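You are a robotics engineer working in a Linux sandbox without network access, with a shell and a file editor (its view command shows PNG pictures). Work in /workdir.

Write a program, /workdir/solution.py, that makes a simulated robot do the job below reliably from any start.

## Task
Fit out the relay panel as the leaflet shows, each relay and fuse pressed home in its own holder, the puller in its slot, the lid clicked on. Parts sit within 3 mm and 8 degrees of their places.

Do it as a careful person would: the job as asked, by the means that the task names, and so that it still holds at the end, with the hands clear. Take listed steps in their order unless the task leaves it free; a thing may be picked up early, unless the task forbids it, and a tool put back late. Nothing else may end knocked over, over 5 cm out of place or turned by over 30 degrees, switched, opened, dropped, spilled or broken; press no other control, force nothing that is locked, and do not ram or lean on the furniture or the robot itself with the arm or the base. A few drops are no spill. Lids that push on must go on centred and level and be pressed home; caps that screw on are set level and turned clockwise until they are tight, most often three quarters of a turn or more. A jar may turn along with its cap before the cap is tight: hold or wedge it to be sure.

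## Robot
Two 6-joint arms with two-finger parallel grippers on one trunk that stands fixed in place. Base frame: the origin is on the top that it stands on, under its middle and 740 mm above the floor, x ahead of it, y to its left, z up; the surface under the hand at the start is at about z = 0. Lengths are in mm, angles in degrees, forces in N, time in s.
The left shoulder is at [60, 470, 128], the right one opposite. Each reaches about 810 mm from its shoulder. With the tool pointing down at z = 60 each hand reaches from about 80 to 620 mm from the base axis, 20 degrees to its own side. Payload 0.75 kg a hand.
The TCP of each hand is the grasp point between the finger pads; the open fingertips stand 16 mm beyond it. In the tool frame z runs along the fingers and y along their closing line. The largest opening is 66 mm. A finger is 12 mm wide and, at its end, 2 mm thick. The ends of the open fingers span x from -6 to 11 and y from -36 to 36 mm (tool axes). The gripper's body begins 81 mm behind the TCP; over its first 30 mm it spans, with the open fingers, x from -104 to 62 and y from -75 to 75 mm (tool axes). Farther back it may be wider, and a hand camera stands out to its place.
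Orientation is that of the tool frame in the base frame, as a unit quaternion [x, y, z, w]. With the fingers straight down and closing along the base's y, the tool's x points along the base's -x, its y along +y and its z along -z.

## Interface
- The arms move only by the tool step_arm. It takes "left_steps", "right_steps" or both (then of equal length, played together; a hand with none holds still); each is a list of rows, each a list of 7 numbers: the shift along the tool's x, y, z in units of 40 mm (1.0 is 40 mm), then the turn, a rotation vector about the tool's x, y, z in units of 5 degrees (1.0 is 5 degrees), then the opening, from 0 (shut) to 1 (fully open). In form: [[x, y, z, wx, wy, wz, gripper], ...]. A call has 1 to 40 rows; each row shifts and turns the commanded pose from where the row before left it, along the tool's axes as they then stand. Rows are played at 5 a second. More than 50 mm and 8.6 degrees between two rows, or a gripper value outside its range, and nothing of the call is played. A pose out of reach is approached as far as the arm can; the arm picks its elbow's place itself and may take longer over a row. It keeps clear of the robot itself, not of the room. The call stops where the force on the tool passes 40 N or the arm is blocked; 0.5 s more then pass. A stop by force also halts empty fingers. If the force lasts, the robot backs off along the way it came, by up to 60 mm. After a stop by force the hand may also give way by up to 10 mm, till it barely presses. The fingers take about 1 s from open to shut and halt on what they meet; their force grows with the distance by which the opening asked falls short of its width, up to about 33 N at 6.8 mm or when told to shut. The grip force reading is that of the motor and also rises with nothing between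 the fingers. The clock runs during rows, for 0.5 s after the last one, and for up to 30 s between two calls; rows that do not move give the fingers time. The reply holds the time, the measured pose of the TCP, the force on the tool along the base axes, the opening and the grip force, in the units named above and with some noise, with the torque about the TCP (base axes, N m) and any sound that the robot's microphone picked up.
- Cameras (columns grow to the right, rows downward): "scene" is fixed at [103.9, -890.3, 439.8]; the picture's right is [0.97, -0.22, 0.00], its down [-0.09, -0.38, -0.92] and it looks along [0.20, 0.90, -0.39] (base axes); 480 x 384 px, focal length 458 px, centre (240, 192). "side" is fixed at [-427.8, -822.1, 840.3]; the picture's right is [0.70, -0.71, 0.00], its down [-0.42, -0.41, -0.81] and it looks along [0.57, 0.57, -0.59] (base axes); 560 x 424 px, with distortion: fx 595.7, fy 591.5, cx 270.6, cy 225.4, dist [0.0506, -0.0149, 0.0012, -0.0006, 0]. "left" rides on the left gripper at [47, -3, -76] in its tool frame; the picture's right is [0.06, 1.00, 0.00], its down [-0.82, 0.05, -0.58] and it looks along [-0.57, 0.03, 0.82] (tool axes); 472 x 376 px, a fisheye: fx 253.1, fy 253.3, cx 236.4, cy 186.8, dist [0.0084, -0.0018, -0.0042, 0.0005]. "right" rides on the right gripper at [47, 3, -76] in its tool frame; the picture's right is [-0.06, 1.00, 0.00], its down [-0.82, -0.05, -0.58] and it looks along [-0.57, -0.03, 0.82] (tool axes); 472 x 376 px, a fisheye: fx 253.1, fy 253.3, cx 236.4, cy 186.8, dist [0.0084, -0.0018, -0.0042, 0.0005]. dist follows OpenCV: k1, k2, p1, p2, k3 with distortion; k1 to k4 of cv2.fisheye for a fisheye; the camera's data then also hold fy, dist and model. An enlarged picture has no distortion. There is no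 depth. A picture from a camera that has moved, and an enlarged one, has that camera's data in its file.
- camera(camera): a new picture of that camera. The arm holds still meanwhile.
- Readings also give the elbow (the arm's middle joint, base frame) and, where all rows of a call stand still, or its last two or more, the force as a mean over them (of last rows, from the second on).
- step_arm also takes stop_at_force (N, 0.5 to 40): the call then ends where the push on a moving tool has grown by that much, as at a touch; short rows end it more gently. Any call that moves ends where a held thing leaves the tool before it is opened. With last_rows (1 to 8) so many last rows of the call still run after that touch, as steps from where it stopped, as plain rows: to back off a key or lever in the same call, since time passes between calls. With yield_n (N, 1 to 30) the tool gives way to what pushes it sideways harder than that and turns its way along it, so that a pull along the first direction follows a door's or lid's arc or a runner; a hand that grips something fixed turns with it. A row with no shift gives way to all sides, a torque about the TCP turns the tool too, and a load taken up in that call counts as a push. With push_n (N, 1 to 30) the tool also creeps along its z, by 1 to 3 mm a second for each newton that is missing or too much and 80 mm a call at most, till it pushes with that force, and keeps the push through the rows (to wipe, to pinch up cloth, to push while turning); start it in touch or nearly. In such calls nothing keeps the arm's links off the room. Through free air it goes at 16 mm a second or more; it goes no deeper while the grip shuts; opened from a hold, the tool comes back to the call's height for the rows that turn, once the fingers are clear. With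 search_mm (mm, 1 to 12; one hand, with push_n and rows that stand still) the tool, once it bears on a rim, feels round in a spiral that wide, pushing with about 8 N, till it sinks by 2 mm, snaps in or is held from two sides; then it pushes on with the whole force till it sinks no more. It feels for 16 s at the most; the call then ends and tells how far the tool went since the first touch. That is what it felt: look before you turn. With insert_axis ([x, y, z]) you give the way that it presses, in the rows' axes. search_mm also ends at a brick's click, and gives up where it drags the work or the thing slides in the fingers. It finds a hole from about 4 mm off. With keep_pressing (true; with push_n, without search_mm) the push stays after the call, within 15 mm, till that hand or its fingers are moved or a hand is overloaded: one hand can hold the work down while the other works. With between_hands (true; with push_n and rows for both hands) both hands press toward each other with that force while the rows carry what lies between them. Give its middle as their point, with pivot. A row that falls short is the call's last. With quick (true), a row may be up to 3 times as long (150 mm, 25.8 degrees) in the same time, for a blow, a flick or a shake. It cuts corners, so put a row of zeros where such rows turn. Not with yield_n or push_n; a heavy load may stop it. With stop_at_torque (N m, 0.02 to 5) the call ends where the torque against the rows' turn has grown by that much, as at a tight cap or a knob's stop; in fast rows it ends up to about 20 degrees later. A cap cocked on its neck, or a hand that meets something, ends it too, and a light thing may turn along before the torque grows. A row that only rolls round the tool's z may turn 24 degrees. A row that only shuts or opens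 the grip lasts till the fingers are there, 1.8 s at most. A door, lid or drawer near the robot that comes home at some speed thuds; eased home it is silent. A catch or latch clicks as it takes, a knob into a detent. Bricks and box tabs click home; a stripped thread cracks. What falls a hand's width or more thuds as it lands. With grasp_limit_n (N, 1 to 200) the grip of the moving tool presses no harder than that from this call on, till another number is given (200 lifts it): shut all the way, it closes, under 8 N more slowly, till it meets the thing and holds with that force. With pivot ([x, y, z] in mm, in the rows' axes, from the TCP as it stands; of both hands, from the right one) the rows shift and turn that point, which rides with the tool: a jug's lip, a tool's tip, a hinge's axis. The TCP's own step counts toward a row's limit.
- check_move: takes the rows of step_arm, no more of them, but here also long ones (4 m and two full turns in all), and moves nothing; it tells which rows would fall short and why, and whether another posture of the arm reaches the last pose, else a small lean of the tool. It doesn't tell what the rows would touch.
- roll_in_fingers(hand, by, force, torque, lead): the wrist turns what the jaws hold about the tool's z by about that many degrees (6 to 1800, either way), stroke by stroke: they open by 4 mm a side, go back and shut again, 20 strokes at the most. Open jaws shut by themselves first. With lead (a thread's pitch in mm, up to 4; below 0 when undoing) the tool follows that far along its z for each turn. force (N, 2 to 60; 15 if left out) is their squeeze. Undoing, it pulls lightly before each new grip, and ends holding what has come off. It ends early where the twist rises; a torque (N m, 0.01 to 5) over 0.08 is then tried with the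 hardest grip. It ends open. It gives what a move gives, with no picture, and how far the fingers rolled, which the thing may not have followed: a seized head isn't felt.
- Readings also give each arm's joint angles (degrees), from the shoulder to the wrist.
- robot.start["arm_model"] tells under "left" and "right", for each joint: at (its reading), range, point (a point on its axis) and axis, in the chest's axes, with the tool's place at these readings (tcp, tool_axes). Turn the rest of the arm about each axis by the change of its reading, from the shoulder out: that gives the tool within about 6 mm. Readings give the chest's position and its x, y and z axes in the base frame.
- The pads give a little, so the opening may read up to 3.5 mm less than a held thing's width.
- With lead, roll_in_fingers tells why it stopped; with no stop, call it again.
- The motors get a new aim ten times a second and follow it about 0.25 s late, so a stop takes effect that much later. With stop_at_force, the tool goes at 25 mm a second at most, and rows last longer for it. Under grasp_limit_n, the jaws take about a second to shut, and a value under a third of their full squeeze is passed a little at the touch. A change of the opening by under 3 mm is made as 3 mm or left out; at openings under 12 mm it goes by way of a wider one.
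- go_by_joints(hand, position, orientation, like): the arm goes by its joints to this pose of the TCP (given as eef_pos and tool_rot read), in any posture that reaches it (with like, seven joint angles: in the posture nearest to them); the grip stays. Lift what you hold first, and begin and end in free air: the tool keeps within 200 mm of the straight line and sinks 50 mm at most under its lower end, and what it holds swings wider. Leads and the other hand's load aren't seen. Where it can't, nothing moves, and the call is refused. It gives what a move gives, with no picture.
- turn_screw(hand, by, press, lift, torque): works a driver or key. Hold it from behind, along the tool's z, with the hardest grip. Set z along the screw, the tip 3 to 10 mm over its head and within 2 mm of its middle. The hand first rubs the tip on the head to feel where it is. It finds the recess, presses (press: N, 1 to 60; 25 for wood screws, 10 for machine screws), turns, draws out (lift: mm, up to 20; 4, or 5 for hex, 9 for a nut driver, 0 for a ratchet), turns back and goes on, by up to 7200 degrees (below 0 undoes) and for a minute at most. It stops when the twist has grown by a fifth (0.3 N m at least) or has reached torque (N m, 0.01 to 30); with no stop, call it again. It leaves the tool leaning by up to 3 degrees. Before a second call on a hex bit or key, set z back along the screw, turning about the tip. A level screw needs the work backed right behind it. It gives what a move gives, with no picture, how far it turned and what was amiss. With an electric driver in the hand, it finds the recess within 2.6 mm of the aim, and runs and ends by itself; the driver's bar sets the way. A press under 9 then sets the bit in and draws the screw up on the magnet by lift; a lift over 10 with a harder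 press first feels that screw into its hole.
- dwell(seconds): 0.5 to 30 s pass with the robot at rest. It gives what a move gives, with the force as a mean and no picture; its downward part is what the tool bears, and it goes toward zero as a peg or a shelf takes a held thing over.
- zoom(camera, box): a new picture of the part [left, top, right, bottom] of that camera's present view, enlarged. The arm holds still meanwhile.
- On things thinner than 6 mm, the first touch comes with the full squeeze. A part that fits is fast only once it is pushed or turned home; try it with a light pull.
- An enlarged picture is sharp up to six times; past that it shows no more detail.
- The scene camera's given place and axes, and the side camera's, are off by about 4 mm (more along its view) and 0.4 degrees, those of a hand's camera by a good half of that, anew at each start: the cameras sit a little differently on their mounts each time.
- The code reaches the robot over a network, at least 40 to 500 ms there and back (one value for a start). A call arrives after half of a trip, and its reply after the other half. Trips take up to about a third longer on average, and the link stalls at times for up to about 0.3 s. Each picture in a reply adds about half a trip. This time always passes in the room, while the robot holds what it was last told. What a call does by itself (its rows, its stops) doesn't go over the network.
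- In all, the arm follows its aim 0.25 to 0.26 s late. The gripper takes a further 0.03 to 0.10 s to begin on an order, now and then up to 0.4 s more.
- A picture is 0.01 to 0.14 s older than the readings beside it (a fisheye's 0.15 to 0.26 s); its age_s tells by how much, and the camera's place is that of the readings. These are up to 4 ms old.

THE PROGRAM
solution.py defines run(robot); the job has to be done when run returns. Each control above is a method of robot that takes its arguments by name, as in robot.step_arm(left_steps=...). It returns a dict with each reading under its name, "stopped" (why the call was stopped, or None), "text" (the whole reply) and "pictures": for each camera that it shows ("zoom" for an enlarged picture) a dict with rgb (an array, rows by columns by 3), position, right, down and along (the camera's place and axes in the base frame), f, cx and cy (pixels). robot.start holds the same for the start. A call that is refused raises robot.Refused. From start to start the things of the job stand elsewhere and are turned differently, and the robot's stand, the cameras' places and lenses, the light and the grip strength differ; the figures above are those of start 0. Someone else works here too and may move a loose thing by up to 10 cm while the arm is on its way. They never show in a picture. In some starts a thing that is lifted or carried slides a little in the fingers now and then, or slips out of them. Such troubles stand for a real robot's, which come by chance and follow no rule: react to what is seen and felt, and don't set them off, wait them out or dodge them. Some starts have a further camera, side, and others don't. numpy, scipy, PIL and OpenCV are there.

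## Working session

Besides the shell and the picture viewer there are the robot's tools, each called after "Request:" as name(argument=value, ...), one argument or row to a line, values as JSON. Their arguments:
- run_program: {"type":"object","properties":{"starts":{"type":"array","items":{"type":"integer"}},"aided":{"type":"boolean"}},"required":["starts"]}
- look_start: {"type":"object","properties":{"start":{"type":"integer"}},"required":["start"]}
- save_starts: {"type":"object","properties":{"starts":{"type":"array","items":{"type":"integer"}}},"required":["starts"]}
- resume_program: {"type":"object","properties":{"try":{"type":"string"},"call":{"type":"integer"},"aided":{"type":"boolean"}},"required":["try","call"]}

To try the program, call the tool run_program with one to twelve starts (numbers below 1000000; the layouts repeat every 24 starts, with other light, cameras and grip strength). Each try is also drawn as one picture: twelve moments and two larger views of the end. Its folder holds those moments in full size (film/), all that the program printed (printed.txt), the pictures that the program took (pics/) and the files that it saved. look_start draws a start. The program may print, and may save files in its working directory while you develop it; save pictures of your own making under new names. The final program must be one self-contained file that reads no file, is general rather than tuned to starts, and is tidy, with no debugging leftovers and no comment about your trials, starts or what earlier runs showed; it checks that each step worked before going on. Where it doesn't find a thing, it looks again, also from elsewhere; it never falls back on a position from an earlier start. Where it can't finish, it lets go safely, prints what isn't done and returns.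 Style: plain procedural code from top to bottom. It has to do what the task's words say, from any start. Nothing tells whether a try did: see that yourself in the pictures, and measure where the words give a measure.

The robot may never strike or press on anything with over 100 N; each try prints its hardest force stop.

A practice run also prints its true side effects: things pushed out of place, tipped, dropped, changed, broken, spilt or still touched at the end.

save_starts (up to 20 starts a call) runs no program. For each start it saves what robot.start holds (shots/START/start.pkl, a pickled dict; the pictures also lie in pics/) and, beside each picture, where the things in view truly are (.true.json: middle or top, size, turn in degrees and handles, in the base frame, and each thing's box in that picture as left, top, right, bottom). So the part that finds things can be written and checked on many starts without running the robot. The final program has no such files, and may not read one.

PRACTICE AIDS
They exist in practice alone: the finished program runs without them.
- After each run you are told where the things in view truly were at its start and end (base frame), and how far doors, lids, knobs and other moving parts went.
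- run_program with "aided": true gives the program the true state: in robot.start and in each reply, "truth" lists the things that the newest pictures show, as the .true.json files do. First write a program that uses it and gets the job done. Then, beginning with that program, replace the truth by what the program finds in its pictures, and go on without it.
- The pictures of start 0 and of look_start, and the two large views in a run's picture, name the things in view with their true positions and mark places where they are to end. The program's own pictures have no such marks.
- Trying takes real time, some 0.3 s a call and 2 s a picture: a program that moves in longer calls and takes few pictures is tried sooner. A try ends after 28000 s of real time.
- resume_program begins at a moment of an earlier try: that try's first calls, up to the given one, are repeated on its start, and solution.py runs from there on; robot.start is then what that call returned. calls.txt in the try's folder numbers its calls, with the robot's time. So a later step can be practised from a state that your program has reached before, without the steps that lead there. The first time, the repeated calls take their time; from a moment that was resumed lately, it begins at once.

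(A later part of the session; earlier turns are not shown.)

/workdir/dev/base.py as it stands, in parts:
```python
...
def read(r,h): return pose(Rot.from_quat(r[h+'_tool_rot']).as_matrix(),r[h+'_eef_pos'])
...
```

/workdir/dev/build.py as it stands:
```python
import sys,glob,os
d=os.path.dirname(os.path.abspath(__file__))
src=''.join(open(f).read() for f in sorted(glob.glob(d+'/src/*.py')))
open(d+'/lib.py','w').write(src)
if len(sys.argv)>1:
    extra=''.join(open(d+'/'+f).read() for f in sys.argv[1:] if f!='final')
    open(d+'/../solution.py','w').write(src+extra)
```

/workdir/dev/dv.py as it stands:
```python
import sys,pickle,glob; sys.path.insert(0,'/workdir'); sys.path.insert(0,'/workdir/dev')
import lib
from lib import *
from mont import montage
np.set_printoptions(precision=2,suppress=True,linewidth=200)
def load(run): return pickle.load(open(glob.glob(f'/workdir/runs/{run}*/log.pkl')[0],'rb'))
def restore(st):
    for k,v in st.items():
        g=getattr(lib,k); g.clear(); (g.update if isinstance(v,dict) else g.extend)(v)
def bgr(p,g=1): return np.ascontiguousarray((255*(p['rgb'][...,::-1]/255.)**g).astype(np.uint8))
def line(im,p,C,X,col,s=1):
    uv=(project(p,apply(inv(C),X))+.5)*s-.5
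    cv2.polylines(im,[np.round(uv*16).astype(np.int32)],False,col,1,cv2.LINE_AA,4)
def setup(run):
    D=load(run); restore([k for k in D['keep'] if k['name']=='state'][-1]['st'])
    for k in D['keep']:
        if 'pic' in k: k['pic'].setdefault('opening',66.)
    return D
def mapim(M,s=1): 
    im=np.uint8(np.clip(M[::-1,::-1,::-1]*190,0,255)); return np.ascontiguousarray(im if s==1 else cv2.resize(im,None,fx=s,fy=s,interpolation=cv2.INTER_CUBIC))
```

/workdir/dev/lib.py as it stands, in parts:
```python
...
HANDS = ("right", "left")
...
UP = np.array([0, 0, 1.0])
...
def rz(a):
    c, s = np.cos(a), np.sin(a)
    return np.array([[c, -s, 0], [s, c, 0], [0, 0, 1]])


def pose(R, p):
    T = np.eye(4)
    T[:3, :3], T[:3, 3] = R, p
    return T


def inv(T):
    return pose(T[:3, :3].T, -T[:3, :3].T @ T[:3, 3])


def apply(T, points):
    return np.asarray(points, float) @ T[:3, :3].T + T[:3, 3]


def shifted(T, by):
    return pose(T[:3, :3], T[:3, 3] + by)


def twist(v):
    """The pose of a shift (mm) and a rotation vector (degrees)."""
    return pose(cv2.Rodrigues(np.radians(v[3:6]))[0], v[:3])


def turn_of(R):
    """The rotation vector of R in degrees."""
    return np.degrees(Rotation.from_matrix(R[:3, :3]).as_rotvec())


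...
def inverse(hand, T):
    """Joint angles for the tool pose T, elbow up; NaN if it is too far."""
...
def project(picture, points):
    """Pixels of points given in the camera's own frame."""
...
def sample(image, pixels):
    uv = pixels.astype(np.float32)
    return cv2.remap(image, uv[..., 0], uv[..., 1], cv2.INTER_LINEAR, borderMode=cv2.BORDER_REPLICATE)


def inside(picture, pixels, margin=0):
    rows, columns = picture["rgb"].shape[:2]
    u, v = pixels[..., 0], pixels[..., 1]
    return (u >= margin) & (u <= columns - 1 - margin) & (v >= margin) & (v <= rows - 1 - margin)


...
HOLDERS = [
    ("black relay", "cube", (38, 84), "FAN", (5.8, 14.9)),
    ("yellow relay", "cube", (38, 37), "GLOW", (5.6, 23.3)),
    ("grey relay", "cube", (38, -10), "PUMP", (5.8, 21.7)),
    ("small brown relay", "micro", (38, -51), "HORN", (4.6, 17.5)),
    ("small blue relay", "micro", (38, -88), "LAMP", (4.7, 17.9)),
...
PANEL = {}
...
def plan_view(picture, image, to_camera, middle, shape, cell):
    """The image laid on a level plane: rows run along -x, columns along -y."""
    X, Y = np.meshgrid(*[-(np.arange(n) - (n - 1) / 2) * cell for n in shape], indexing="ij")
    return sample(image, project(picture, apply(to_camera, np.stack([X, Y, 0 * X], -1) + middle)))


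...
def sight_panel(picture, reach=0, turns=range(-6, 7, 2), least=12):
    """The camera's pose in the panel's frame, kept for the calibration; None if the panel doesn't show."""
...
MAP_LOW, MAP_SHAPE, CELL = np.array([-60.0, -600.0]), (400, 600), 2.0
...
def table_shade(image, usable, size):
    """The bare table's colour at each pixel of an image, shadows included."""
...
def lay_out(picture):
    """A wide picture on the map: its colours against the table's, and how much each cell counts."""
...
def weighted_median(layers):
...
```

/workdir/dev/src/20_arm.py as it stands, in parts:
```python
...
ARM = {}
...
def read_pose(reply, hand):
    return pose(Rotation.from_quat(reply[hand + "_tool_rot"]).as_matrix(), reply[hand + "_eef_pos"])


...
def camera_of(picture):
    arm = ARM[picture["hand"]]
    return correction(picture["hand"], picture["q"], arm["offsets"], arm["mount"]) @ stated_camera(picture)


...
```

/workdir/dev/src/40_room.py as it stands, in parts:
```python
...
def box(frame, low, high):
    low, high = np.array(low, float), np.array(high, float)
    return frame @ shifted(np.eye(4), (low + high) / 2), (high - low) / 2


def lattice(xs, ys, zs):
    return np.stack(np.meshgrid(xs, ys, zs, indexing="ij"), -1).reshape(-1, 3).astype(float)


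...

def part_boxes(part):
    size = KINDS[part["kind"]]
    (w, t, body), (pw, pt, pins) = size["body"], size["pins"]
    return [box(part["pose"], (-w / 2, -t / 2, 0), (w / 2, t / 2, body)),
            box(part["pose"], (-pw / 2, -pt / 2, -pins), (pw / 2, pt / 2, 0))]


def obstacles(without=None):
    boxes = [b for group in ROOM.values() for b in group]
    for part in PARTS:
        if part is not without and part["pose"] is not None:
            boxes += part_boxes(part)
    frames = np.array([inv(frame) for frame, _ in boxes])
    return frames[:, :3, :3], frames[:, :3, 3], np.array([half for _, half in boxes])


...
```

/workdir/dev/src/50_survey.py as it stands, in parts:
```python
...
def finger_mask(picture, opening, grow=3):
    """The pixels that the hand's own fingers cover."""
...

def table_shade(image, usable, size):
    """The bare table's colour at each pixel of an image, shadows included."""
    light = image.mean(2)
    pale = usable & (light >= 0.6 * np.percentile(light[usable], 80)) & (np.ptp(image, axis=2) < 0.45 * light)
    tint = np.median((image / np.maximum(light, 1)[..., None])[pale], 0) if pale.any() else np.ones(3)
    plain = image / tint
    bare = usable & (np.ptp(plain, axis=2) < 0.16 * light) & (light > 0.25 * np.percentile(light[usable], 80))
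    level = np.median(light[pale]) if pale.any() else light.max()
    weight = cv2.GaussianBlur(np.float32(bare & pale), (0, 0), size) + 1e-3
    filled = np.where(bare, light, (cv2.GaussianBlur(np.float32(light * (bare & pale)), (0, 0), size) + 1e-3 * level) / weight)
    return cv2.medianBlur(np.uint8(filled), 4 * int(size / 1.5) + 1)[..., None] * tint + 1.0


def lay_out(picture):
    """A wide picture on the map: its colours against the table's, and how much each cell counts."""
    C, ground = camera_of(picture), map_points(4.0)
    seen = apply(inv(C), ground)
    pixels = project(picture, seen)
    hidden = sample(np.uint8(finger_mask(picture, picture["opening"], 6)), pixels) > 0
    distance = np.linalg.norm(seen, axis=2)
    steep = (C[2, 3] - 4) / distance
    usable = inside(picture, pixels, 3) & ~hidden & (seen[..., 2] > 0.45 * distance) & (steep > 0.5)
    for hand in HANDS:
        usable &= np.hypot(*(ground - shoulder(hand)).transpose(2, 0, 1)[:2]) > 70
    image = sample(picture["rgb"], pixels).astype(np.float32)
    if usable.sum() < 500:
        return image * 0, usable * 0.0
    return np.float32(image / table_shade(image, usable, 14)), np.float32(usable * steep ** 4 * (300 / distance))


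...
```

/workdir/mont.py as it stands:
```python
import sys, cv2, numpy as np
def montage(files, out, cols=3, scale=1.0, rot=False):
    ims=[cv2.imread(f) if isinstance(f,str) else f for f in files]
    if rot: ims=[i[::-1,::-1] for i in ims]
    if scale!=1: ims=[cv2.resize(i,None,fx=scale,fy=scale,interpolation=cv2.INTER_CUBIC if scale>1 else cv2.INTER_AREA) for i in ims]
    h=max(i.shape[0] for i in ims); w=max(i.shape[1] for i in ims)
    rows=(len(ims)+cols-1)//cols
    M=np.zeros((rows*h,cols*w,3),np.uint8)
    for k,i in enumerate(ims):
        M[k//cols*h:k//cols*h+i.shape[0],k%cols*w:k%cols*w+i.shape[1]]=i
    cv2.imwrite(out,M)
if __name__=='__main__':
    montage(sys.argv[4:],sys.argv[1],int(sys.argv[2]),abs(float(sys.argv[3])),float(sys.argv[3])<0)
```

View /workdir/pics/m.png

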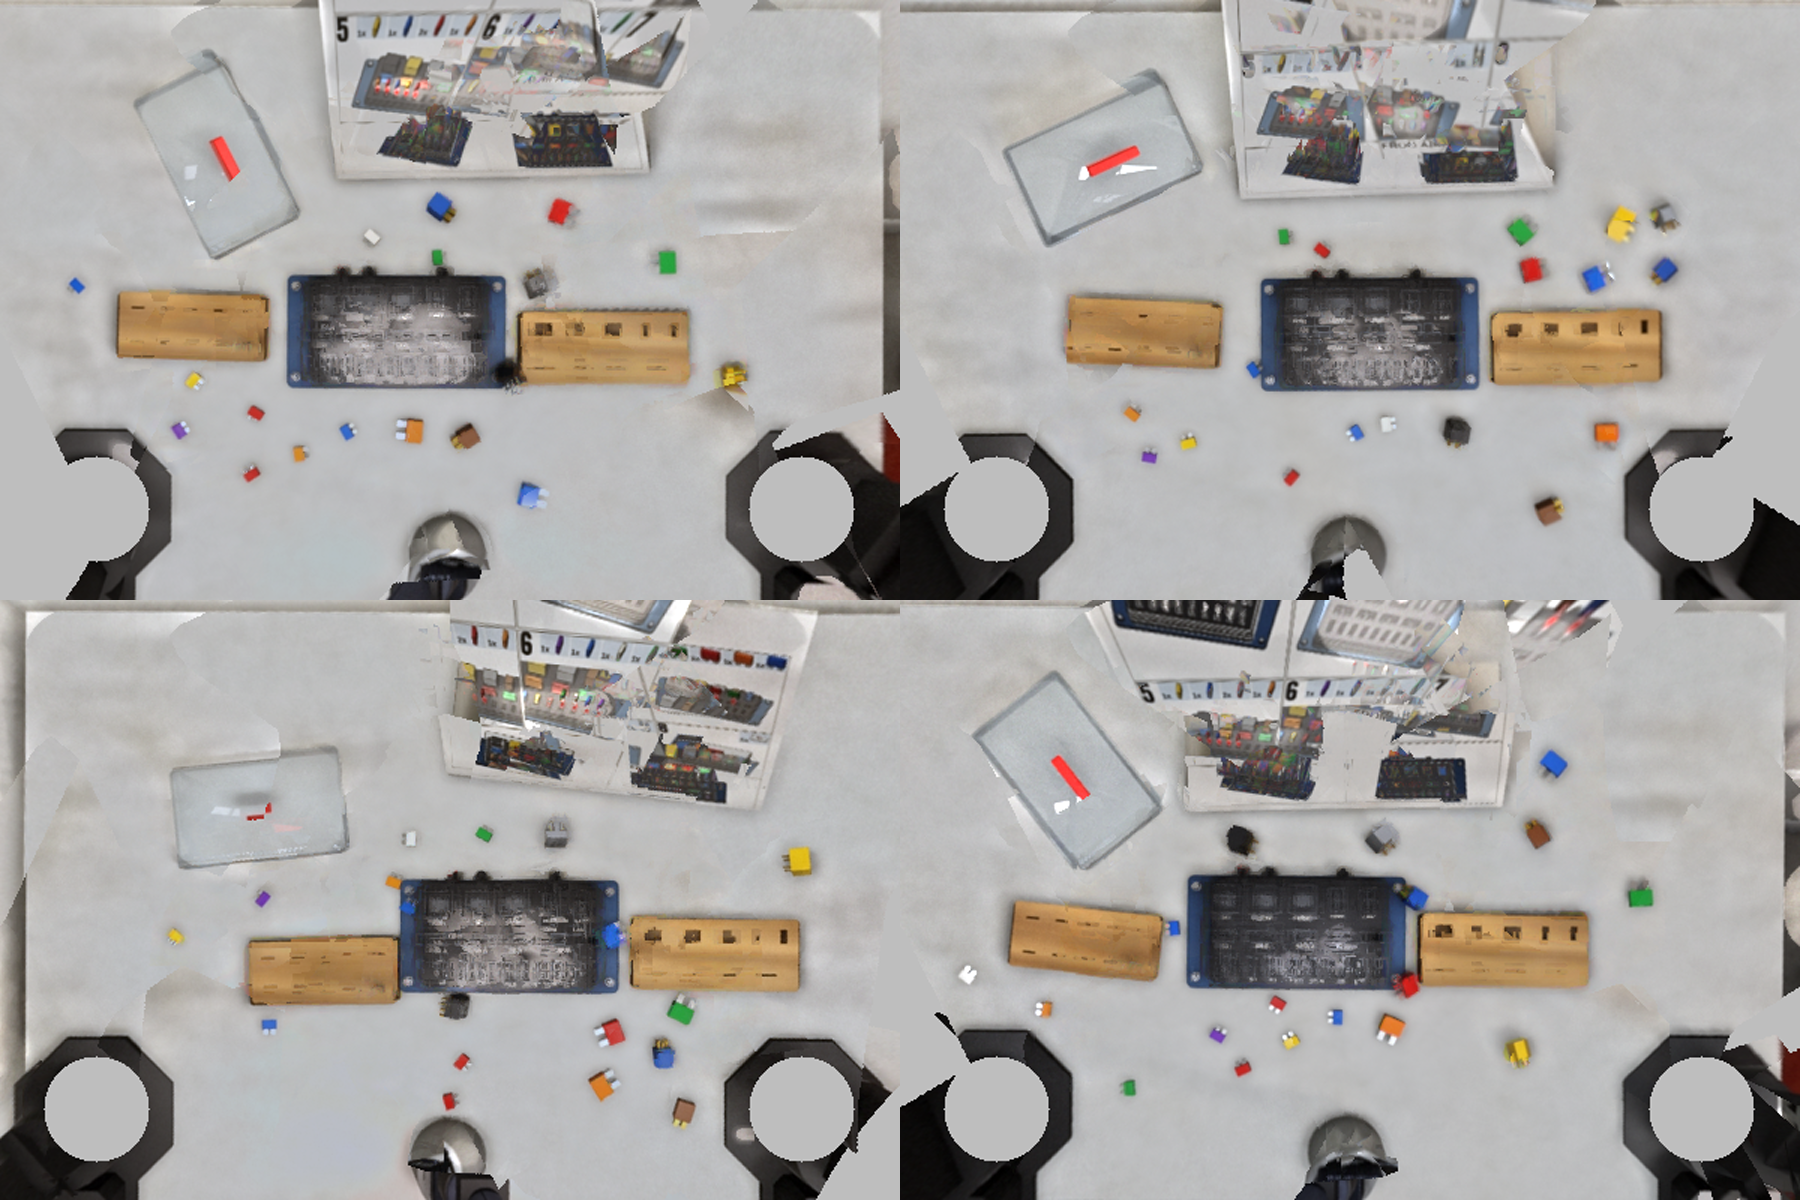

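```bash
cd /workdir/dev; cat > col.py <<'E'
from dv import *
from collections import defaultdict
R=defaultdict(list)
def feat(c):
    l=np.array(c,float)**2.2
    a,b=l[0]-(l[1]+l[2])/2,(l[1]-l[2])*.866
    return [np.degrees(np.arctan2(b,a))%360 ,np.hypot(a,b)**(1/2.2), np.hypot(a,b)/l.max(), max(c), min(c)]
for n in range(10):
    D=setup(f'012_start{n}')
    L=[lay_out(k['pic']) for k in D['keep'] if k['name'] in('survey','cal')]
    M,W=weighted_median(L); pickle.dump((M,W),open(f'/tmp/map{n}.pkl','wb'))
    def at(p): 
        i,j=np.round((np.array(p[:2])-MAP_LOW)/CELL).astype(int); return np.median(M[i-1:i+2,j-1:j+2].reshape(-1,3),0)
    R['plate m'].append(feat(at(apply(PANEL['pose'],[20,135,0]))))
    R['plate m'].append(feat(at(apply(PANEL['pose'],[20,-135,0]))))
    R['wood m'].append(feat(at(apply(PANEL['pose'],[-20,-250,0]))))
    R['wood m'].append(feat(at(apply(PANEL['pose'],[-20,280,0]))))
    seen=set()
    for k in D['keep']:
        if k['name']!='close': continue
        t=k['t']; p=k['pic']; c=np.array(t['centre']); 
        if t['tilt']!=90: continue
        if id(t) not in seen: R[t['name']+' m'].append(feat(at(c))); seen.add(id(t))
        c[2]=t['foot_top_z'][1]
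        im=cv2.resize(p['rgb'],(118,118),interpolation=cv2.INTER_AREA).astype(np.float32); S=table_shade(im,np.ones((118,118),bool),24)
        u,v=(project(p,apply(inv(camera_of(p)),c))/4).round().astype(int)
        R[t['name']+' c'].append(feat(np.median((im/S)[v-2:v+3,u-2:u+3].reshape(-1,3),0)))
for k in sorted(R):
    a=np.array(R[k]); a[:,0]=(a[:,0]+30)%360-30; q=np.percentile(a,[0,50,100],axis=0)
    print(f'{k:22s}',len(a),'hue',q[:,0].round(),'chroma',q[:,1],'sat',q[:,2],'max',q[:,3])
E
python3 col.py
```

```text
black relay c          18 hue [-21.  60. 313.] chroma [0.02 0.06 0.21] sat [0.05 0.08 0.19] max [0.08 0.16 0.58]
black relay m          9 hue [  8.  33. 328.] chroma [0.05 0.11 0.21] sat [0.07 0.18 0.43] max [0.15 0.28 0.37]
grey relay c           20 hue [222. 232. 260.] chroma [0.16 0.33 0.42] sat [0.04 0.11 0.22] max [0.58 0.9  1.01]
grey relay m           10 hue [ 19. 190. 240.] chroma [0.09 0.26 0.33] sat [0.02 0.1  0.28] max [0.34 0.69 0.93]
large blue fuse c      18 hue [218. 234. 237.] chroma [0.58 1.03 1.43] sat [0.32 0.94 0.97] max [0.59 1.1  1.62]
large blue fuse m      9 hue [218. 231. 232.] chroma [0.97 1.03 1.12] sat [0.36 0.89 0.93] max [1.06 1.15 1.76]
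large green fuse c     20 hue [ 41. 123. 134.] chroma [0.26 0.74 0.84] sat [0.09 0.89 0.97] max [0.4  0.82 1.14]
large green fuse m     10 hue [ 97. 124. 127.] chroma [0.37 0.72 0.82] sat [0.28 0.85 0.92] max [0.58 0.77 0.85]
large orange fuse c    20 hue [ 6. 11. 15.] chroma [0.49 1.1  1.2 ] sat [0.59 0.9  0.95] max [0.55 1.19 1.41]
large orange fuse m    10 hue [11. 15. 21.] chroma [0.59 1.1  1.17] sat [0.53 0.88 0.91] max [0.79 1.17 1.24]
large red fuse c       18 hue [ -1.   0. 315.] chroma [0.11 0.99 1.15] sat [0.01 0.89 1.  ] max [0.61 1.04 1.27]
large red fuse m       9 hue [0. 0. 2.] chroma [0.64 1.02 1.11] sat [0.57 0.95 0.98] max [0.83 1.04 1.14]
plate m                20 hue [215. 225. 230.] chroma [0.08 0.49 0.57] sat [0.06 0.67 0.75] max [0.3  0.6  0.68]
small blue fuse c      20 hue [ 23. 231. 239.] chroma [0.27 1.02 1.19] sat [0.1  0.87 0.95] max [0.66 1.12 1.38]
small blue fuse m      10 hue [225. 230. 242.] chroma [0.31 0.9  1.03] sat [0.15 0.84 0.91] max [0.75 1.01 1.09]
small blue relay c     18 hue [230. 232. 234.] chroma [0.62 0.88 0.99] sat [0.63 0.86 0.92] max [0.64 0.97 1.11]
small blue relay m     9 hue [119. 231. 240.] chroma [0.16 0.86 0.96] sat [0.15 0.81 0.89] max [0.37 0.93 1.05]
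small brown relay c    20 hue [ 9. 14. 15.] chroma [0.36 0.59 0.65] sat [0.48 0.71 0.87] max [0.39 0.7  0.88]
small brown relay m    10 hue [11. 14. 15.] chroma [0.33 0.61 0.67] sat [0.64 0.75 0.83] max [0.37 0.71 0.78]
small green fuse c     20 hue [ 35. 122. 138.] chroma [0.18 0.64 0.79] sat [0.05 0.45 0.97] max [0.47 0.76 1.16]
small green fuse m     10 hue [ 94. 124. 152.] chroma [0.29 0.71 0.77] sat [0.12 0.78 0.9 ] max [0.73 0.76 0.88]
small orange fuse c    20 hue [ 4. 19. 35.] chroma [0.3  1.   1.27] sat [0.12 0.7  0.92] max [0.57 1.19 1.73]
small orange fuse m    10 hue [17. 23. 32.] chroma [0.71 1.   1.06] sat [0.55 0.78 0.86] max [0.82 1.1  1.24]
small red fuse c       38 hue [ -3.   0. 319.] chroma [0.35 0.99 1.12] sat [0.09 0.88 1.  ] max [0.67 1.06 1.75]
small red fuse m       19 hue [-5.  1. 10.] chroma [0.49 0.97 1.04] sat [0.31 0.95 0.98] max [0.78 0.99 1.12]
small white fuse c     4 hue [ 44. 205. 216.] chroma [0.32 0.39 0.86] sat [0.05 0.1  0.25] max [1.05 1.28 1.61]
small white fuse m     2 hue [176. 184. 191.] chroma [0.35 0.35 0.35] sat [0.07 0.07 0.08] max [1.14 1.15 1.15]
small yellow fuse c    20 hue [ 28.  43. 216.] chroma [0.56 1.04 1.21] sat [0.19 0.58 0.88] max [0.85 1.26 1.87]
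small yellow fuse m    10 hue [41. 46. 49.] chroma [0.7  0.96 1.14] sat [0.52 0.77 0.89] max [0.93 1.1  1.24]
wood m                 20 hue [23. 26. 28.] chroma [0.71 0.77 0.86] sat [0.67 0.72 0.75] max [0.84 0.9  1.01]
yellow relay c         20 hue [31. 38. 43.] chroma [0.89 1.1  1.47] sat [0.75 0.86 0.87] max [0.95 1.18 1.6 ]
yellow relay m         10 hue [31. 38. 42.] chroma [0.47 1.01 1.16] sat [0.8  0.85 0.88] max [0.51 1.09 1.26]
```

```bash
cd /workdir/dev; cat > src/35_kinds.py <<'E'

# ---------------------------------------------------------------- the parts
# Part frame: origin under the middle of the body, z from the blades to the head, x along the blades' width.
# blades: their width, how far their middles stand from the axis in x and in y, and their length.

KINDS = {
    "cube": dict(body=(28, 28, 25), round=1.0, blades=(6.3, 8.4, 8.4, 10)),
    "micro": dict(body=(23, 15.5, 25), round=1.0, blades=(6.3, 4.6, 3.5, 10)),
    "maxi": dict(body=(29.2, 8.9, 21.6), round=0.6, blades=(8, 8.2, 0, 12.7)),
    "mini": dict(body=(19.1, 5.1, 12.3), round=0.5, blades=(5.2, 4.65, 0, 6.5)),
    "puller": dict(body=(12, 8, 36), round=0.5, blades=(0, 0, 0, 0)),
}
HUES = {"red": (0, 9), "orange": (17, 11), "brown": (14, 7), "yellow": (42, 12), "green": (124, 35),
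        "blue": (233, 18), "purple": (272, 20)}


def blade_block(kind):
    width, x, y, length = KINDS[kind]["blades"]
    return x + width / 2, y + 0.4, length


def part_points(kind):
    (w, t, body), (x, y, length) = KINDS[kind]["body"], blade_block(kind)
    return np.concatenate([lattice([-w / 2, 0, w / 2], [-t / 2, t / 2], [0, body]), lattice([-x, x], [-y, y], [-length])])

E
python3 - <<'E'
s=open('src/40_room.py').read()
a=s.index('def part_boxes'); b=s.index('def obstacles')
s=s[:a]+'''def part_boxes(part):
    (w, t, body), (x, y, length) = KINDS[part["kind"]]["body"], blade_block(part["kind"])
    return [box(part["pose"], (-w / 2, -t / 2, 0), (w / 2, t / 2, body)), box(part["pose"], (-x, -y, -length), (x, y, 0))]


'''+s[b:]
open('src/40_room.py','w').write(s)
E
cat > src/55_fit.py <<'E'

# ---------------------------------------------------------------- fitting a part's edges to pictures

OUTLINES = {}


def outline(kind):
    """The part's edges in short pieces: middle, direction, length, the two faces that meet there."""
    if kind not in OUTLINES:
        size = KINDS[kind]
        half = np.array(size["body"]) / 2 - size["round"]
        middle, axes, pieces = UP * size["body"][2] / 2, np.eye(3), []
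        for k in range(3):
            count = int(np.clip(half[k] / 3, 1, 4))
            length = (2 * half[k] - 1) / count
            for a, b in ((1, 1), (1, -1), (-1, 1), (-1, -1)):
                first, second = a * axes[k - 1], b * axes[k - 2]
                for along in (np.arange(count) - (count - 1) / 2) * length:
                    pieces.append((middle + (first + second) * half + along * axes[k], axes[k], length, first, second, False))
        width, x, y, length = size["blades"]
        for root in np.unique(lattice([-x, x], [-y, y], [0]), axis=0) if length else []:
            pieces.append((root - length * UP, axes[0], width - 2.5, -UP, -UP, True))
            for side in (axes[0], -axes[0]):
                for depth in (0.27, 0.65):
                    pieces.append((root + side * width / 2 - depth * length * UP, UP, 0.38 * length, side, side, True))
        OUTLINES[kind] = [np.array(column) for column in zip(*pieces)]
    return OUTLINES[kind]


def hue_of(colours):
    """Hue (degrees) and saturation in linear light, where glare and shade leave the hue alone."""
    light = np.maximum(colours, 1e-3) ** 2.2
    a, b = light[..., 0] - (light[..., 1] + light[..., 2]) / 2, (light[..., 1] - light[..., 2]) * 0.866
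    return np.degrees(np.arctan2(b, a)), np.hypot(a, b) / light.max(-1)


def ramp(values, zero, one):
    return np.clip((values - zero) / (one - zero), 0, 1)


def likeness(colours, colour):
    """How much colours, given against the table's, look like the named one."""
    hue, saturation = hue_of(colours)
    light = colours.max(-1)
    if colour == "black":
        return ramp(light, 0.6, 0.35) * np.maximum(ramp(saturation, 0.6, 0.4), ramp(light, 0.2, 0.12))
    if colour == "grey":
        return ramp(light, 0.97, 0.85) * ramp(light, 0.2, 0.3) * ramp(saturation, 0.4, 0.25)
    if colour == "white":
        return ramp(colours.min(-1), 1.0, 1.08) * ramp(saturation, 0.4, 0.25)
    middle, spread = HUES[colour]
    return ramp(np.abs((hue - middle + 180) % 360 - 180), 1.3 * spread, 0.8 * spread) * ramp(saturation, 0.15, 0.4)


def prepared(picture, colour):
    """A picture made ready for edge fitting: log colours, likeness to the part's colour, and where it is free."""
    rgb = picture["rgb"].astype(np.float32)
    free = ~finger_mask(picture, picture["opening"], 4)
    small = cv2.resize(rgb, None, fx=0.25, fy=0.25, interpolation=cv2.INTER_AREA)
    usable = cv2.resize(np.uint8(free), small.shape[1::-1], interpolation=cv2.INTER_NEAREST) > 0
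    shade = cv2.resize(np.float32(table_shade(small, usable, 24, ARM[picture["hand"]]["tint"])), rgb.shape[1::-1])
    alike = likeness(cv2.GaussianBlur(rgb, (0, 0), 1.5) / shade, colour)
    return dict(picture=picture, camera=camera_of(picture), free=np.float32(free),
                image=np.float32(np.dstack([np.log(cv2.GaussianBlur(rgb, (0, 0), 0.7) + 20), alike])))


def seen_edges(kind, eye):
    """The pieces of edge that show from a point in the part's frame, with their outward direction."""
    middle, along, length, first, second, blade = outline(kind)
    ray = eye - middle
    ray /= np.linalg.norm(ray, axis=1)[:, None]
    out = np.cross(along, ray)
    across = np.linalg.norm(out, axis=1)
    out *= (np.sign(np.sum(out * (first + second), 1) + 1e-9) / (across + 1e-9))[:, None]
    facing = np.stack([np.sum(first * ray, 1), np.sum(second * ray, 1)])
    rim = (facing.max(0) > 0) & (facing.min(0) <= 0) & ~blade
    crease = (facing.min(0) > 0.12) & ~blade
    radius = KINDS[kind]["round"]
    middle = middle + radius * (rim[:, None] * out + crease[:, None] * (first + second) * 0.707)
    half = np.array(KINDS[kind]["body"]) / 2 + 0.3
    enter = (np.array([-half, half])[:, None] + UP * (half[2] - 0.3) - middle) / (ray + 1e-9)
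    covered = (enter.min(0).max(1) < enter.max(0).min(1)) & (enter.max(0).min(1) > 0)
    shown = (rim | crease | (blade & ~covered)) & (across > 0.3)
    return middle[shown], along[shown], length[shown] * across[shown], out[shown], rim[shown], blade[shown]


def search_edges(view, kind, T, reach):
    """Looks across each piece of edge for the step in the picture; gives how far off it is and how clear."""
    to_camera = inv(view["camera"]) @ T
    middle, along, length, out, rim, blade = seen_edges(kind, inv(to_camera)[:3, 3])
    centre, beside, onward = project(view["picture"], apply(to_camera, [middle, middle + 0.5 * out, middle + 0.5 * along]))
    step = max(reach / 10, 0.1)
    offsets = np.arange(-14, 15) * step
    spots = centre[:, None] + 2 * (onward - centre)[:, None] * (length[:, None] * np.linspace(-0.4, 0.4, 6))[..., None]
    pixels = spots[:, :, None] + 2 * (beside - centre)[:, None, None] * offsets[:, None]
    profile = sample(view["image"], pixels.reshape(-1, 29, 2)).reshape(-1, 6, 29, 4).mean(1)
    free = (sample(view["free"], spots) * inside(view["picture"], spots, 3)).min(1) > 0.5
    change = (profile[:, 5:26] + profile[:, 6:27] - profile[:, 3:24] - profile[:, 2:23])[..., :3] / 2
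    strength = np.linalg.norm(change, axis=2)
    strength = np.maximum(strength - np.median(strength, axis=1, keepdims=True), 0)
    clear = strength / (strength + 0.12)
    summed = np.cumsum(np.pad(profile[..., 3], ((0, 0), (1, 0))), 1)
    falls = (summed[:, 4:25] - summed[:, :21] - summed[:, 9:30] + summed[:, 5:26]) / 4
    merit = (clear * (1 + np.where(rim[:, None], 1.0, 0.0) * falls) + 0.05 * strength) * (1 - 0.4 * np.linspace(-1, 1, 21) ** 2)
    best = np.clip(merit.argmax(1), 1, 19)
    low, top, high = np.take_along_axis(strength, best[:, None] + [-1, 0, 1], 1).T
    offset = (best - 10 + np.clip(0.5 * (high - low) / np.maximum(2 * top - low - high, 1e-6), -0.5, 0.5)) * step
    pick = np.arange(len(best)), best
    return dict(middle=middle, out=out, offset=offset, length=length * free, clear=clear[pick], falls=falls[pick],
                rim=rim, blade=blade, alike=profile[:, :6, 3].mean(1))


def fit_part(views, kind, T, reaches, prior=None, blades=True):
    """Moves the part's pose onto the edges. prior: a pose, and its spread in the part's axes (mm, degrees)."""
    centre = shifted(np.eye(4), UP * KINDS[kind]["body"][2] / 2)
    anchor, spread = prior or (T, [8, 8, 8, 15, 15, 15])
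    for reach in reaches:
        found = [search_edges(view, kind, T, reach) for view in views]
        e = {key: np.concatenate([f[key] for f in found]) for key in found[0]}
        rows = np.c_[e["out"], np.radians(np.cross(e["middle"] - centre[:3, 3], e["out"]))]
        trust = np.where(e["rim"], 1.0, np.where(e["blade"], 0.5 * blades, 0.25)) * e["clear"] ** 2 * e["length"] / 6
        strayed = inv(anchor @ centre) @ T @ centre
        strayed, stiff = np.r_[strayed[:3, 3], turn_of(strayed)], 1 / np.array(spread, float) ** 2
        scale, move = 0.1 + 0.2 * reach, np.zeros(6)
        for _ in range(4):
            weight = trust / (scale ** 2 + (rows @ move - e["offset"]) ** 2)
            move = np.linalg.solve(rows.T * weight @ rows + np.diag(stiff), rows.T @ (weight * e["offset"]) - stiff * strayed)
        T = T @ centre @ twist(move) @ inv(centre)
    return T


def judge(views, kind, T):
    """Shares of the outline, the inner edges and the blades that lie on steps, and of the body that has its colour."""
    found = [search_edges(view, kind, T, 1.2) for view in views]
    e = {key: np.concatenate([f[key] for f in found]) for key in found[0]}
    hit = e["clear"] * np.exp(-(e["offset"] / 0.6) ** 2)

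    def share(values, which):
        return float(np.sum((values * e["length"])[which]) / (np.sum(e["length"][which]) + 5))

    return np.array([share(hit, e["rim"]), share(hit, ~e["rim"] & ~e["blade"]), share(hit, e["blade"]), share(e["alike"], e["rim"])])


def lying(kind, x, y, floor, heading, on_edge=False):
    """The pose of a part on its side: x, y of the body's middle, heading from the blades to the head."""
    w, t, body = KINDS[kind]["body"]
    R = rz(np.radians(heading)) @ np.array([[0, 0, 1], [1, 0, 0], [0, 1, 0.0]]) @ rz(np.pi / 2 * on_edge)
    return pose(R, np.array([x, y, floor + (w if on_edge else t) / 2]) - R[:, 2] * body / 2)


def middle_of(kind, T):
    return apply(T, UP * KINDS[kind]["body"][2] / 2)


def same_box(kind, T):
    """All the poses that put a body of about this shape in the same place."""
    size, centre = np.array(KINDS[kind]["body"]), shifted(np.eye(4), UP * KINDS[kind]["body"][2] / 2)
    poses = []
    for R in Rotation.create_group("O").as_matrix().round():
        if np.abs(np.abs(R) @ size - size).max() < 3.5 and R[:, 0].sum() > 0:
            poses.append(T @ centre @ pose(R, 0) @ inv(centre))
    return poses


def locate(views, kind, place, floor=0.0, thorough=False):
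    """The pose of a part near a place, and how well it agrees with the pictures."""
    def merit(T):
        return judge(views, kind, T) @ [1, 0.25, 0.5, 0.25]

    flat = [8, 8, 8, 4, 15, 4] if len(views) > 1 else [8, 1, 8, 1, 15, 1]
    starts = [(lying(kind, *place[:2], floor, heading), flat) for heading in range(0, 90 if kind == "cube" else 180, 22)]
    if thorough:
        chance = np.random.default_rng(0)
        centre = shifted(np.eye(4), UP * KINDS[kind]["body"][2] / 2)
        for _ in range(40):
            T = lying(kind, *place[:2], floor + 3, chance.uniform(0, 360))
            tilt = 25 if kind == "cube" else 14
            starts.append((T @ centre @ twist(chance.normal(0, [4, 2, 4, tilt, 0, tilt])) @ inv(centre), [8, 8, 8, 15, 15, 15]))
    bodies = []
    for T, spread in starts:
        for reach in (8, 6, 4, 3, 2):
            T = fit_part(views, kind, T, [reach], (T, spread), blades=False)
        bodies.append((judge(views, kind, T) @ [1, 0.25, 0, 0.25], len(bodies), T))
    poses, tried = [], []
    for _, _, T in sorted(bodies, reverse=True)[:5]:
        corners = apply(T, lattice(*[[-s / 2, s / 2] for s in KINDS[kind]["body"]]) + UP * KINDS[kind]["body"][2] / 2)
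        if all(np.linalg.norm(corners[:, None] - other, axis=2).min(1).max() > 3 for other in tried):
            tried.append(corners)
            poses += [fit_part(views, kind, turned, (2.5, 1.5, 1, 1)) for turned in same_box(kind, T)]
    merits = [merit(T) for T in poses]
    best = int(np.argmax(merits))
    rivals = [m for m, T in zip(merits, poses) if np.abs(T[:3, 0] @ poses[best][:3, 0]) < 0.8 or T[:3, 2] @ poses[best][:3, 2] < 0.8]
    return poses[best], judge(views, kind, poses[best]), merits[best] - max(rivals)

E
python3 - <<'E'
s=open('src/50_survey.py').read()
a=s.index('def table_shade'); b=s.index('def lay_out')
s=s[:a]+'''def table_tint(pictures):
    """The colour cast of the bare table in a camera's pictures."""
    colours = np.concatenate([p["rgb"][::6, ::6].reshape(-1, 3) for p in pictures]).astype(np.float32)
    light = colours.mean(1)
    pale = (light > 0.7 * np.percentile(light, 80)) & (colours.max(1) < 245) & (np.ptp(colours, axis=1) < 0.45 * light)
    return np.median(colours[pale] / light[pale, None], 0)


def table_shade(image, usable, size, tint):
    """The bare table's colour at each pixel of an image, shadows included."""
    light = image.mean(2)
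    level = np.percentile(light[usable], 80)
    bare = usable & (np.ptp(image / tint, axis=2) < 0.16 * light) & (light > 0.4 * level)
    weight = cv2.GaussianBlur(np.float32(bare), (0, 0), size) + 1e-3
    filled = np.where(bare, light, (cv2.GaussianBlur(np.float32(light * bare), (0, 0), size) + 1e-3 * level) / weight)
    return cv2.medianBlur(np.uint8(filled), 4 * int(size / 1.5) + 1)[..., None] * tint + 1.0


'''+s[b:]
s=s.replace('table_shade(image, usable, 14))','table_shade(image, usable, 14, ARM[picture["hand"]]["tint"]))')
open('src/50_survey.py','w').write(s)
s=open('dv.py').read()
s=s.replace("    return D\ndef mapim","    for h in HANDS:\n        if 'tint' not in ARM[h]: ARM[h]['tint']=table_tint([k['pic'] for k in D['keep'] if k['name'] in('cal','survey') and k['pic']['hand']==h])\n    return D\ndef mapim")
s+='''
KIND={h[0]:h[1] for h in HOLDERS}
def colour(n): return 'white' if 'puller' in n else n.split()[-2]
def overlay(view,kind,T,span=60,size=200,g=.8):
    p=view['picture']; C=view['camera']; c=middle_of(kind,T); x=apply(inv(C),c); uv=project(p,x); k=size/(p['f']*span/np.linalg.norm(x))
    M=np.array([[k,0,size/2-k*uv[0]],[0,k,size/2-k*uv[1]]]); im=cv2.warpAffine(bgr(p,g),M,(size,size),flags=cv2.INTER_AREA if k<1 else cv2.INTER_CUBIC)
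    m,a,l,o,rim,bl=seen_edges(kind,apply(inv(T),C[:3,3]))
    for mi,ai,li,r,b in zip(m,a,l,rim,bl):
        e=project(p,apply(inv(C)@T,[mi-ai*li*.3,mi+ai*li*.3]))@M[:,:2].T+M[:,2]
        cv2.line(im,*[tuple(int(v) for v in np.round(q*16)) for q in e],(0,255,0) if r else (255,0,255) if b else (255,255,0),1,cv2.LINE_AA,4)
    return im
'''
open('dv.py','w').write(s)
E
python3 build.py; cat > t1.py <<'E'
from dv import *
import time
out=[]
for n in map(int,sys.argv[1:]):
    D=setup(f'012_start{n}'); S=[k for k in D['keep'] if k['name']=='close']; G={}
    for k in S: G.setdefault(id(k['t']),[]).append(k)
    for g in G.values():
        t=g[0]['t']; kind=KIND[t['name']]
        if kind=='puller': continue
        V=[prepared(k['pic'],colour(t['name'])) for k in g]; t0=time.time()
        T,J,gap=locate(V,kind,np.array(t['centre']),0)
        if J[0]<0.55 or gap<0.05 or t['tilt']!=90: T,J,gap=locate(V,kind,np.array(t['centre']),0,True)
        L=KINDS[kind]['blades'][3]; c=apply(T,UP*(KINDS[kind]['body'][2]-L)/2)
        yaw=np.degrees(np.arctan2(T[1,0],T[0,0])); tilt=np.degrees(np.arccos(T[2,2]))
        out.append(dict(n=n,t=t,kind=kind,T=T,J=J,gap=gap,err=c-t['centre'],yaw=yaw,tilt=tilt,roll=np.degrees(np.arcsin(T[2,0])),ims=[overlay(v,kind,T) for v in V],dt=time.time()-t0))
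    pickle.dump([o for o in out if o['n']==n],open(f'/tmp/fit{n}.pkl','wb'))
E
python3 t1.py 1 & python3 t1.py 9; wait; cat > t1s.py <<'E'
from dv import *
O=[o for n in sys.argv[1:] for o in pickle.load(open(f'/tmp/fit{n}.pkl','rb'))]
for o in O: print(o['n'],f"{o['t']['name']:18s}",o['J'],round(o['gap'],2),'err',o['err'].round(1),'yaw',round((o['yaw']-o['t']['yaw']+90)%180-90,1),'tilt',round(o['tilt']),o['t']['tilt'],round(o['roll']),'%.1fs'%o['dt'])
montage([i for o in O for i in o['ims']],'../pics/m.png',10,0.9)
E
python3 t1s.py 1 9
```

```text
1 small yellow fuse  [0.56 0.32 0.63 0.92] 0.3 err [3.4 1.  1.7] yaw -0.3 tilt 92 90 0 0.1s
1 small blue relay   [0.56 0.09 0.41 0.92] 0.2 err [ 1.4 -0.1  2.1] yaw 1.2 tilt 86 90 5 0.8s
1 small green fuse   [0.64 0.43 0.49 0.96] 0.22 err [1.1 0.2 0.5] yaw -0.1 tilt 95 90 0 0.1s
1 small red fuse     [0.6  0.61 0.62 0.96] 0.3 err [3.2 1.4 1. ] yaw -0.1 tilt 87 90 1 0.1s
1 small blue fuse    [0.62 0.54 0.45 0.96] 0.21 err [2.4 1.3 0.3] yaw -0.2 tilt 92 90 1 0.1s
1 small orange fuse  [0.66 0.44 0.5  0.96] 0.25 err [2.3 2.2 0.3] yaw -0.3 tilt 96 90 5 0.1s
1 large orange fuse  [0.6  0.39 0.67 0.97] 0.29 err [1.9 1.5 0.7] yaw -0.5 tilt 91 90 -1 0.1s
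1 small red fuse     [0.73 0.33 0.51 0.96] 0.25 err [3.1 2.4 1.2] yaw -0.6 tilt 92 90 0 0.1s
1 yellow relay       [0.65 0.36 0.24 0.79] 0.04 err [ 2.8  0.1 -0.1] yaw 36.5 tilt 92 90 88 1.0s
1 large green fuse   [0.61 0.22 0.56 0.97] 0.28 err [ 2.4 -0.5  0.2] yaw 0.2 tilt 91 90 -4 0.1s
1 large red fuse     [0.64 0.49 0.39 0.97] 0.19 err [2.2 0.6 0.4] yaw 0.2 tilt 89 90 0 0.1s
1 grey relay         [0.61 0.27 0.24 0.87] 0.04 err [ 2.  -0.1  0.4] yaw 89.5 tilt 90 90 -2 0.9s
1 black relay        [0.59 0.42 0.2  0.65] 0.0 err [-3.1  2.   8.5] yaw -1.5 tilt 147 34 -16 1.5s
1 small brown relay  [0.76 0.35 0.47 0.97] 0.21 err [ 1.2 -0.1  0.6] yaw -0.9 tilt 92 90 4 0.2s
1 large blue fuse    [0.7  0.55 0.6  0.94] 0.29 err [ 1.9 -1.1  0.5] yaw -0.3 tilt 91 90 0 0.1s
9 small orange fuse  [0.5  0.69 0.58 0.8 ] 0.28 err [ 2.7 -0.1  2.3] yaw -0.5 tilt 88 90 1 0.6s
9 black relay        [0.82 0.24 0.26 0.91] 0.06 err [ 0.7 -1.  -0.2] yaw 24.4 tilt 91 90 89 0.4s
9 small red fuse     [0.67 0.3  0.54 0.96] 0.27 err [2.6 0.3 0.7] yaw -1.0 tilt 86 90 4 0.1s
9 small blue fuse    [0.59 0.42 0.51 0.96] 0.25 err [2.2 0.7 0.7] yaw -0.3 tilt 81 90 2 0.1s
9 small yellow fuse  [0.55 0.51 0.66 0.9 ] 0.31 err [1.8 1.4 1.9] yaw 0.4 tilt 80 90 -1 0.1s
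9 small red fuse     [0.68 0.57 0.68 0.96] 0.33 err [2.1 1.2 1.2] yaw -1.3 tilt 85 90 2 0.1s
9 small green fuse   [0.71 0.53 0.72 0.94] 0.37 err [2.9 2.  2.4] yaw 0.2 tilt 86 90 -3 0.1s
9 large green fuse   [0.6  0.43 0.53 0.97] 0.26 err [-2.8  0.2  1.6] yaw -0.2 tilt 95 90 3 0.1s
9 small brown relay  [0.68 0.45 0.44 0.95] 0.23 err [-1.3 -1.2  0.7] yaw -0.7 tilt 92 90 -2 0.1s
9 grey relay         [0.49 0.43 0.25 0.86] 0.02 err [ 0.7 -0.9  0.1] yaw -89.9 tilt 89 90 1 1.1s
9 small blue relay   [0.53 0.28 0.5  0.81] 0.25 err [-0.3 -0.   0.3] yaw -0.6 tilt 101 103 -5 0.7s
9 large red fuse     [0.49 0.55 0.67 0.93] 0.29 err [-0.5  0.5  1.2] yaw 0.1 tilt 101 102 20 0.6s
9 yellow relay       [0.59 0.18 0.27 0.85] 0.02 err [-2.2  1.6  0.3] yaw 89.0 tilt 91 90 0 1.0s
9 large orange fuse  [0.56 0.48 0.74 0.96] 0.37 err [0.3 1.9 1.8] yaw -0.7 tilt 91 90 -1 0.1s
```

View /workdir/pics/m.png

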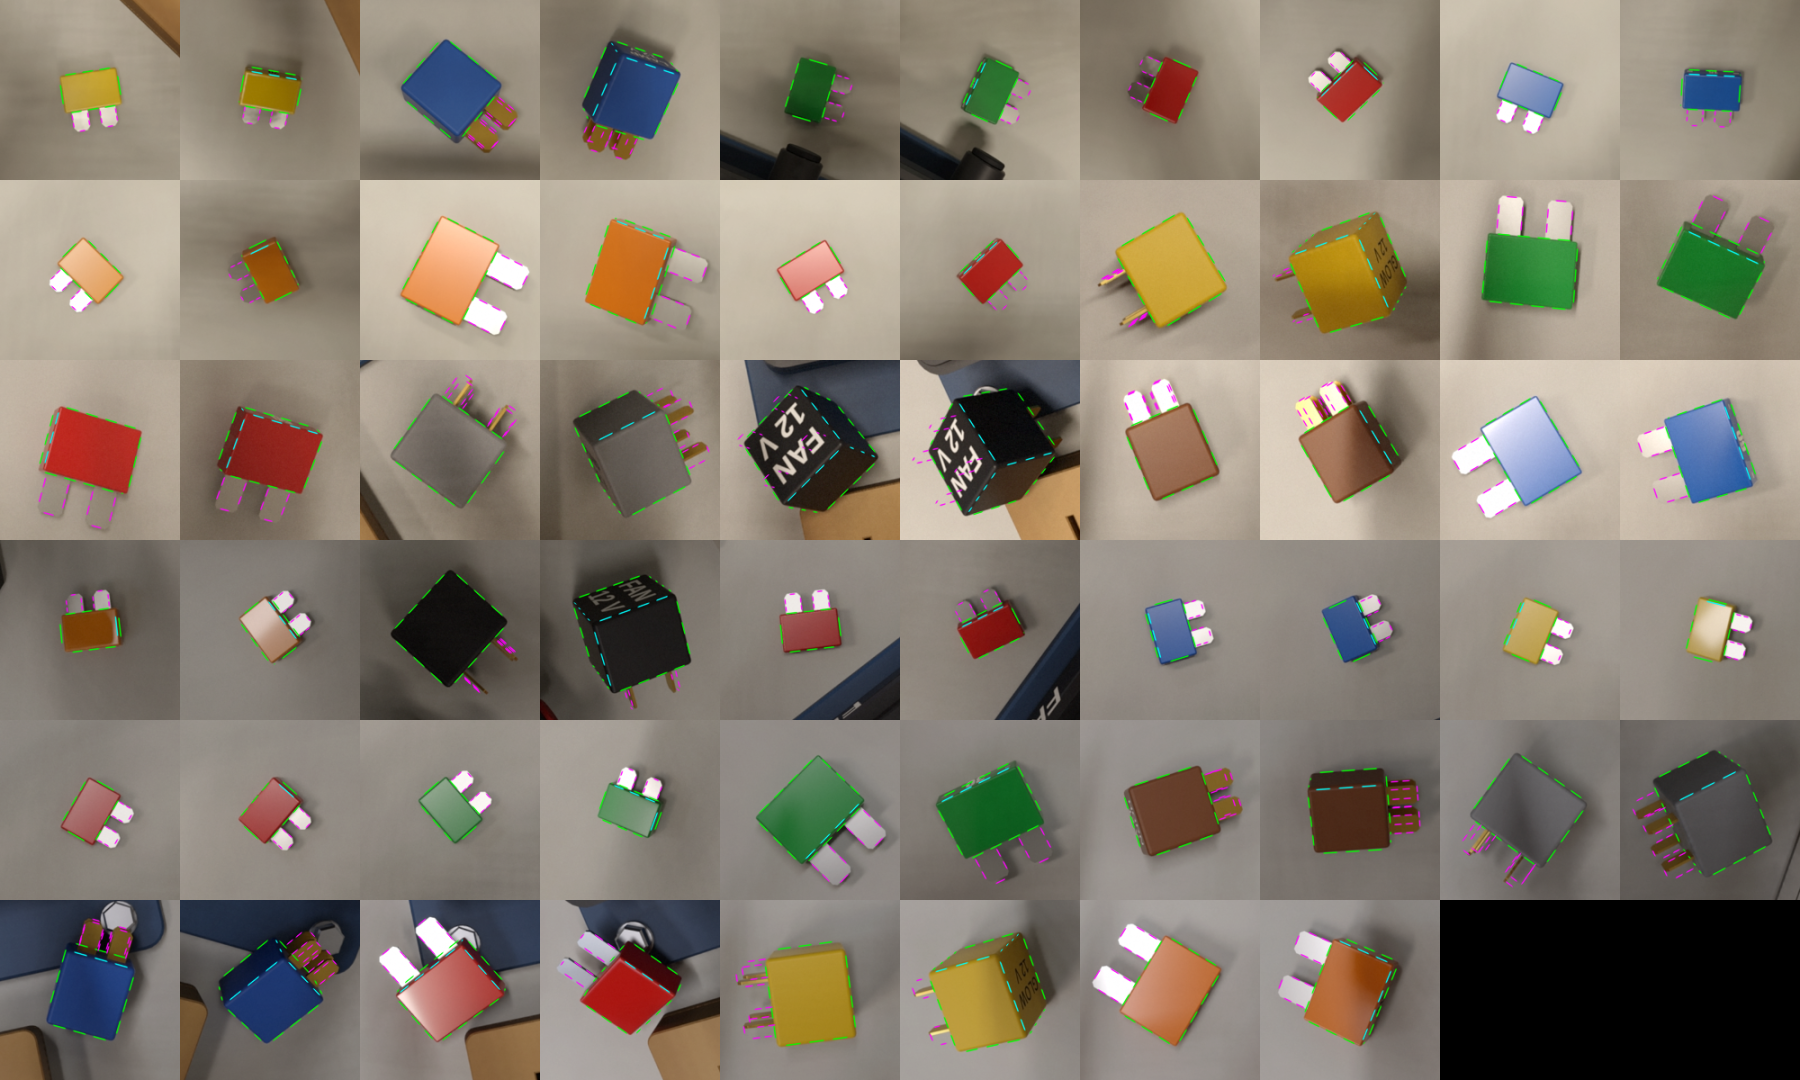

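```bash
cd /workdir/dev; python3 - <<'E'
from dv import *
D=setup('012_start0')
L=pickle.load(open('../runs/006_start0/log.pkl','rb'))
acc=np.zeros((1100,2300,3)); 
ims=[]
best={}
for l in L:
    if l['name']=='panel' and l['pic']['f']>400:
        p=dict(l['pic'],hand='right',q=inverse('right',read_pose(l['r'],'right')))
        C=sight_panel(p,20,least=5)
        if C is None: continue
        for name,(x,y) in dict(cube=(38,-10),cube2=(38,37),micro=(38,-51),maxi=(-4,-10),mini=(-39,0),slot=(-4,-94)).items():
            uv=project(p,apply(inv(C),[x,y,0])); d=np.hypot(C[0,3]-x,C[1,3]-y)
            if inside(p,uv,85) and d<best.get(name,(999,))[0]: best[name]=(d,p,C,x,y)
for name,(d,p,C,x,y) in best.items():
    im=plan_view(p,bgr(p,.6),inv(C),(x,y,0),(401,401),0.1)
    for k in range(-20,21,2):
        n=10 if k%10==0 else 4
        cv2.line(im,(200+k*10,0),(200+k*10,n),(0,0,255)); cv2.line(im,(0,200+k*10),(n,200+k*10),(0,0,255))
    print(name,(C[:3,3]-[x,y,0]).round()); ims.append(im)
montage(ims,'../pics/m.png',4,1)
E
```

```text
maxi [-35.  -0. 164.]
mini [ -0. -10. 164.]
slot [-36.  17. 155.]
micro [-19. -33. 162.]
```

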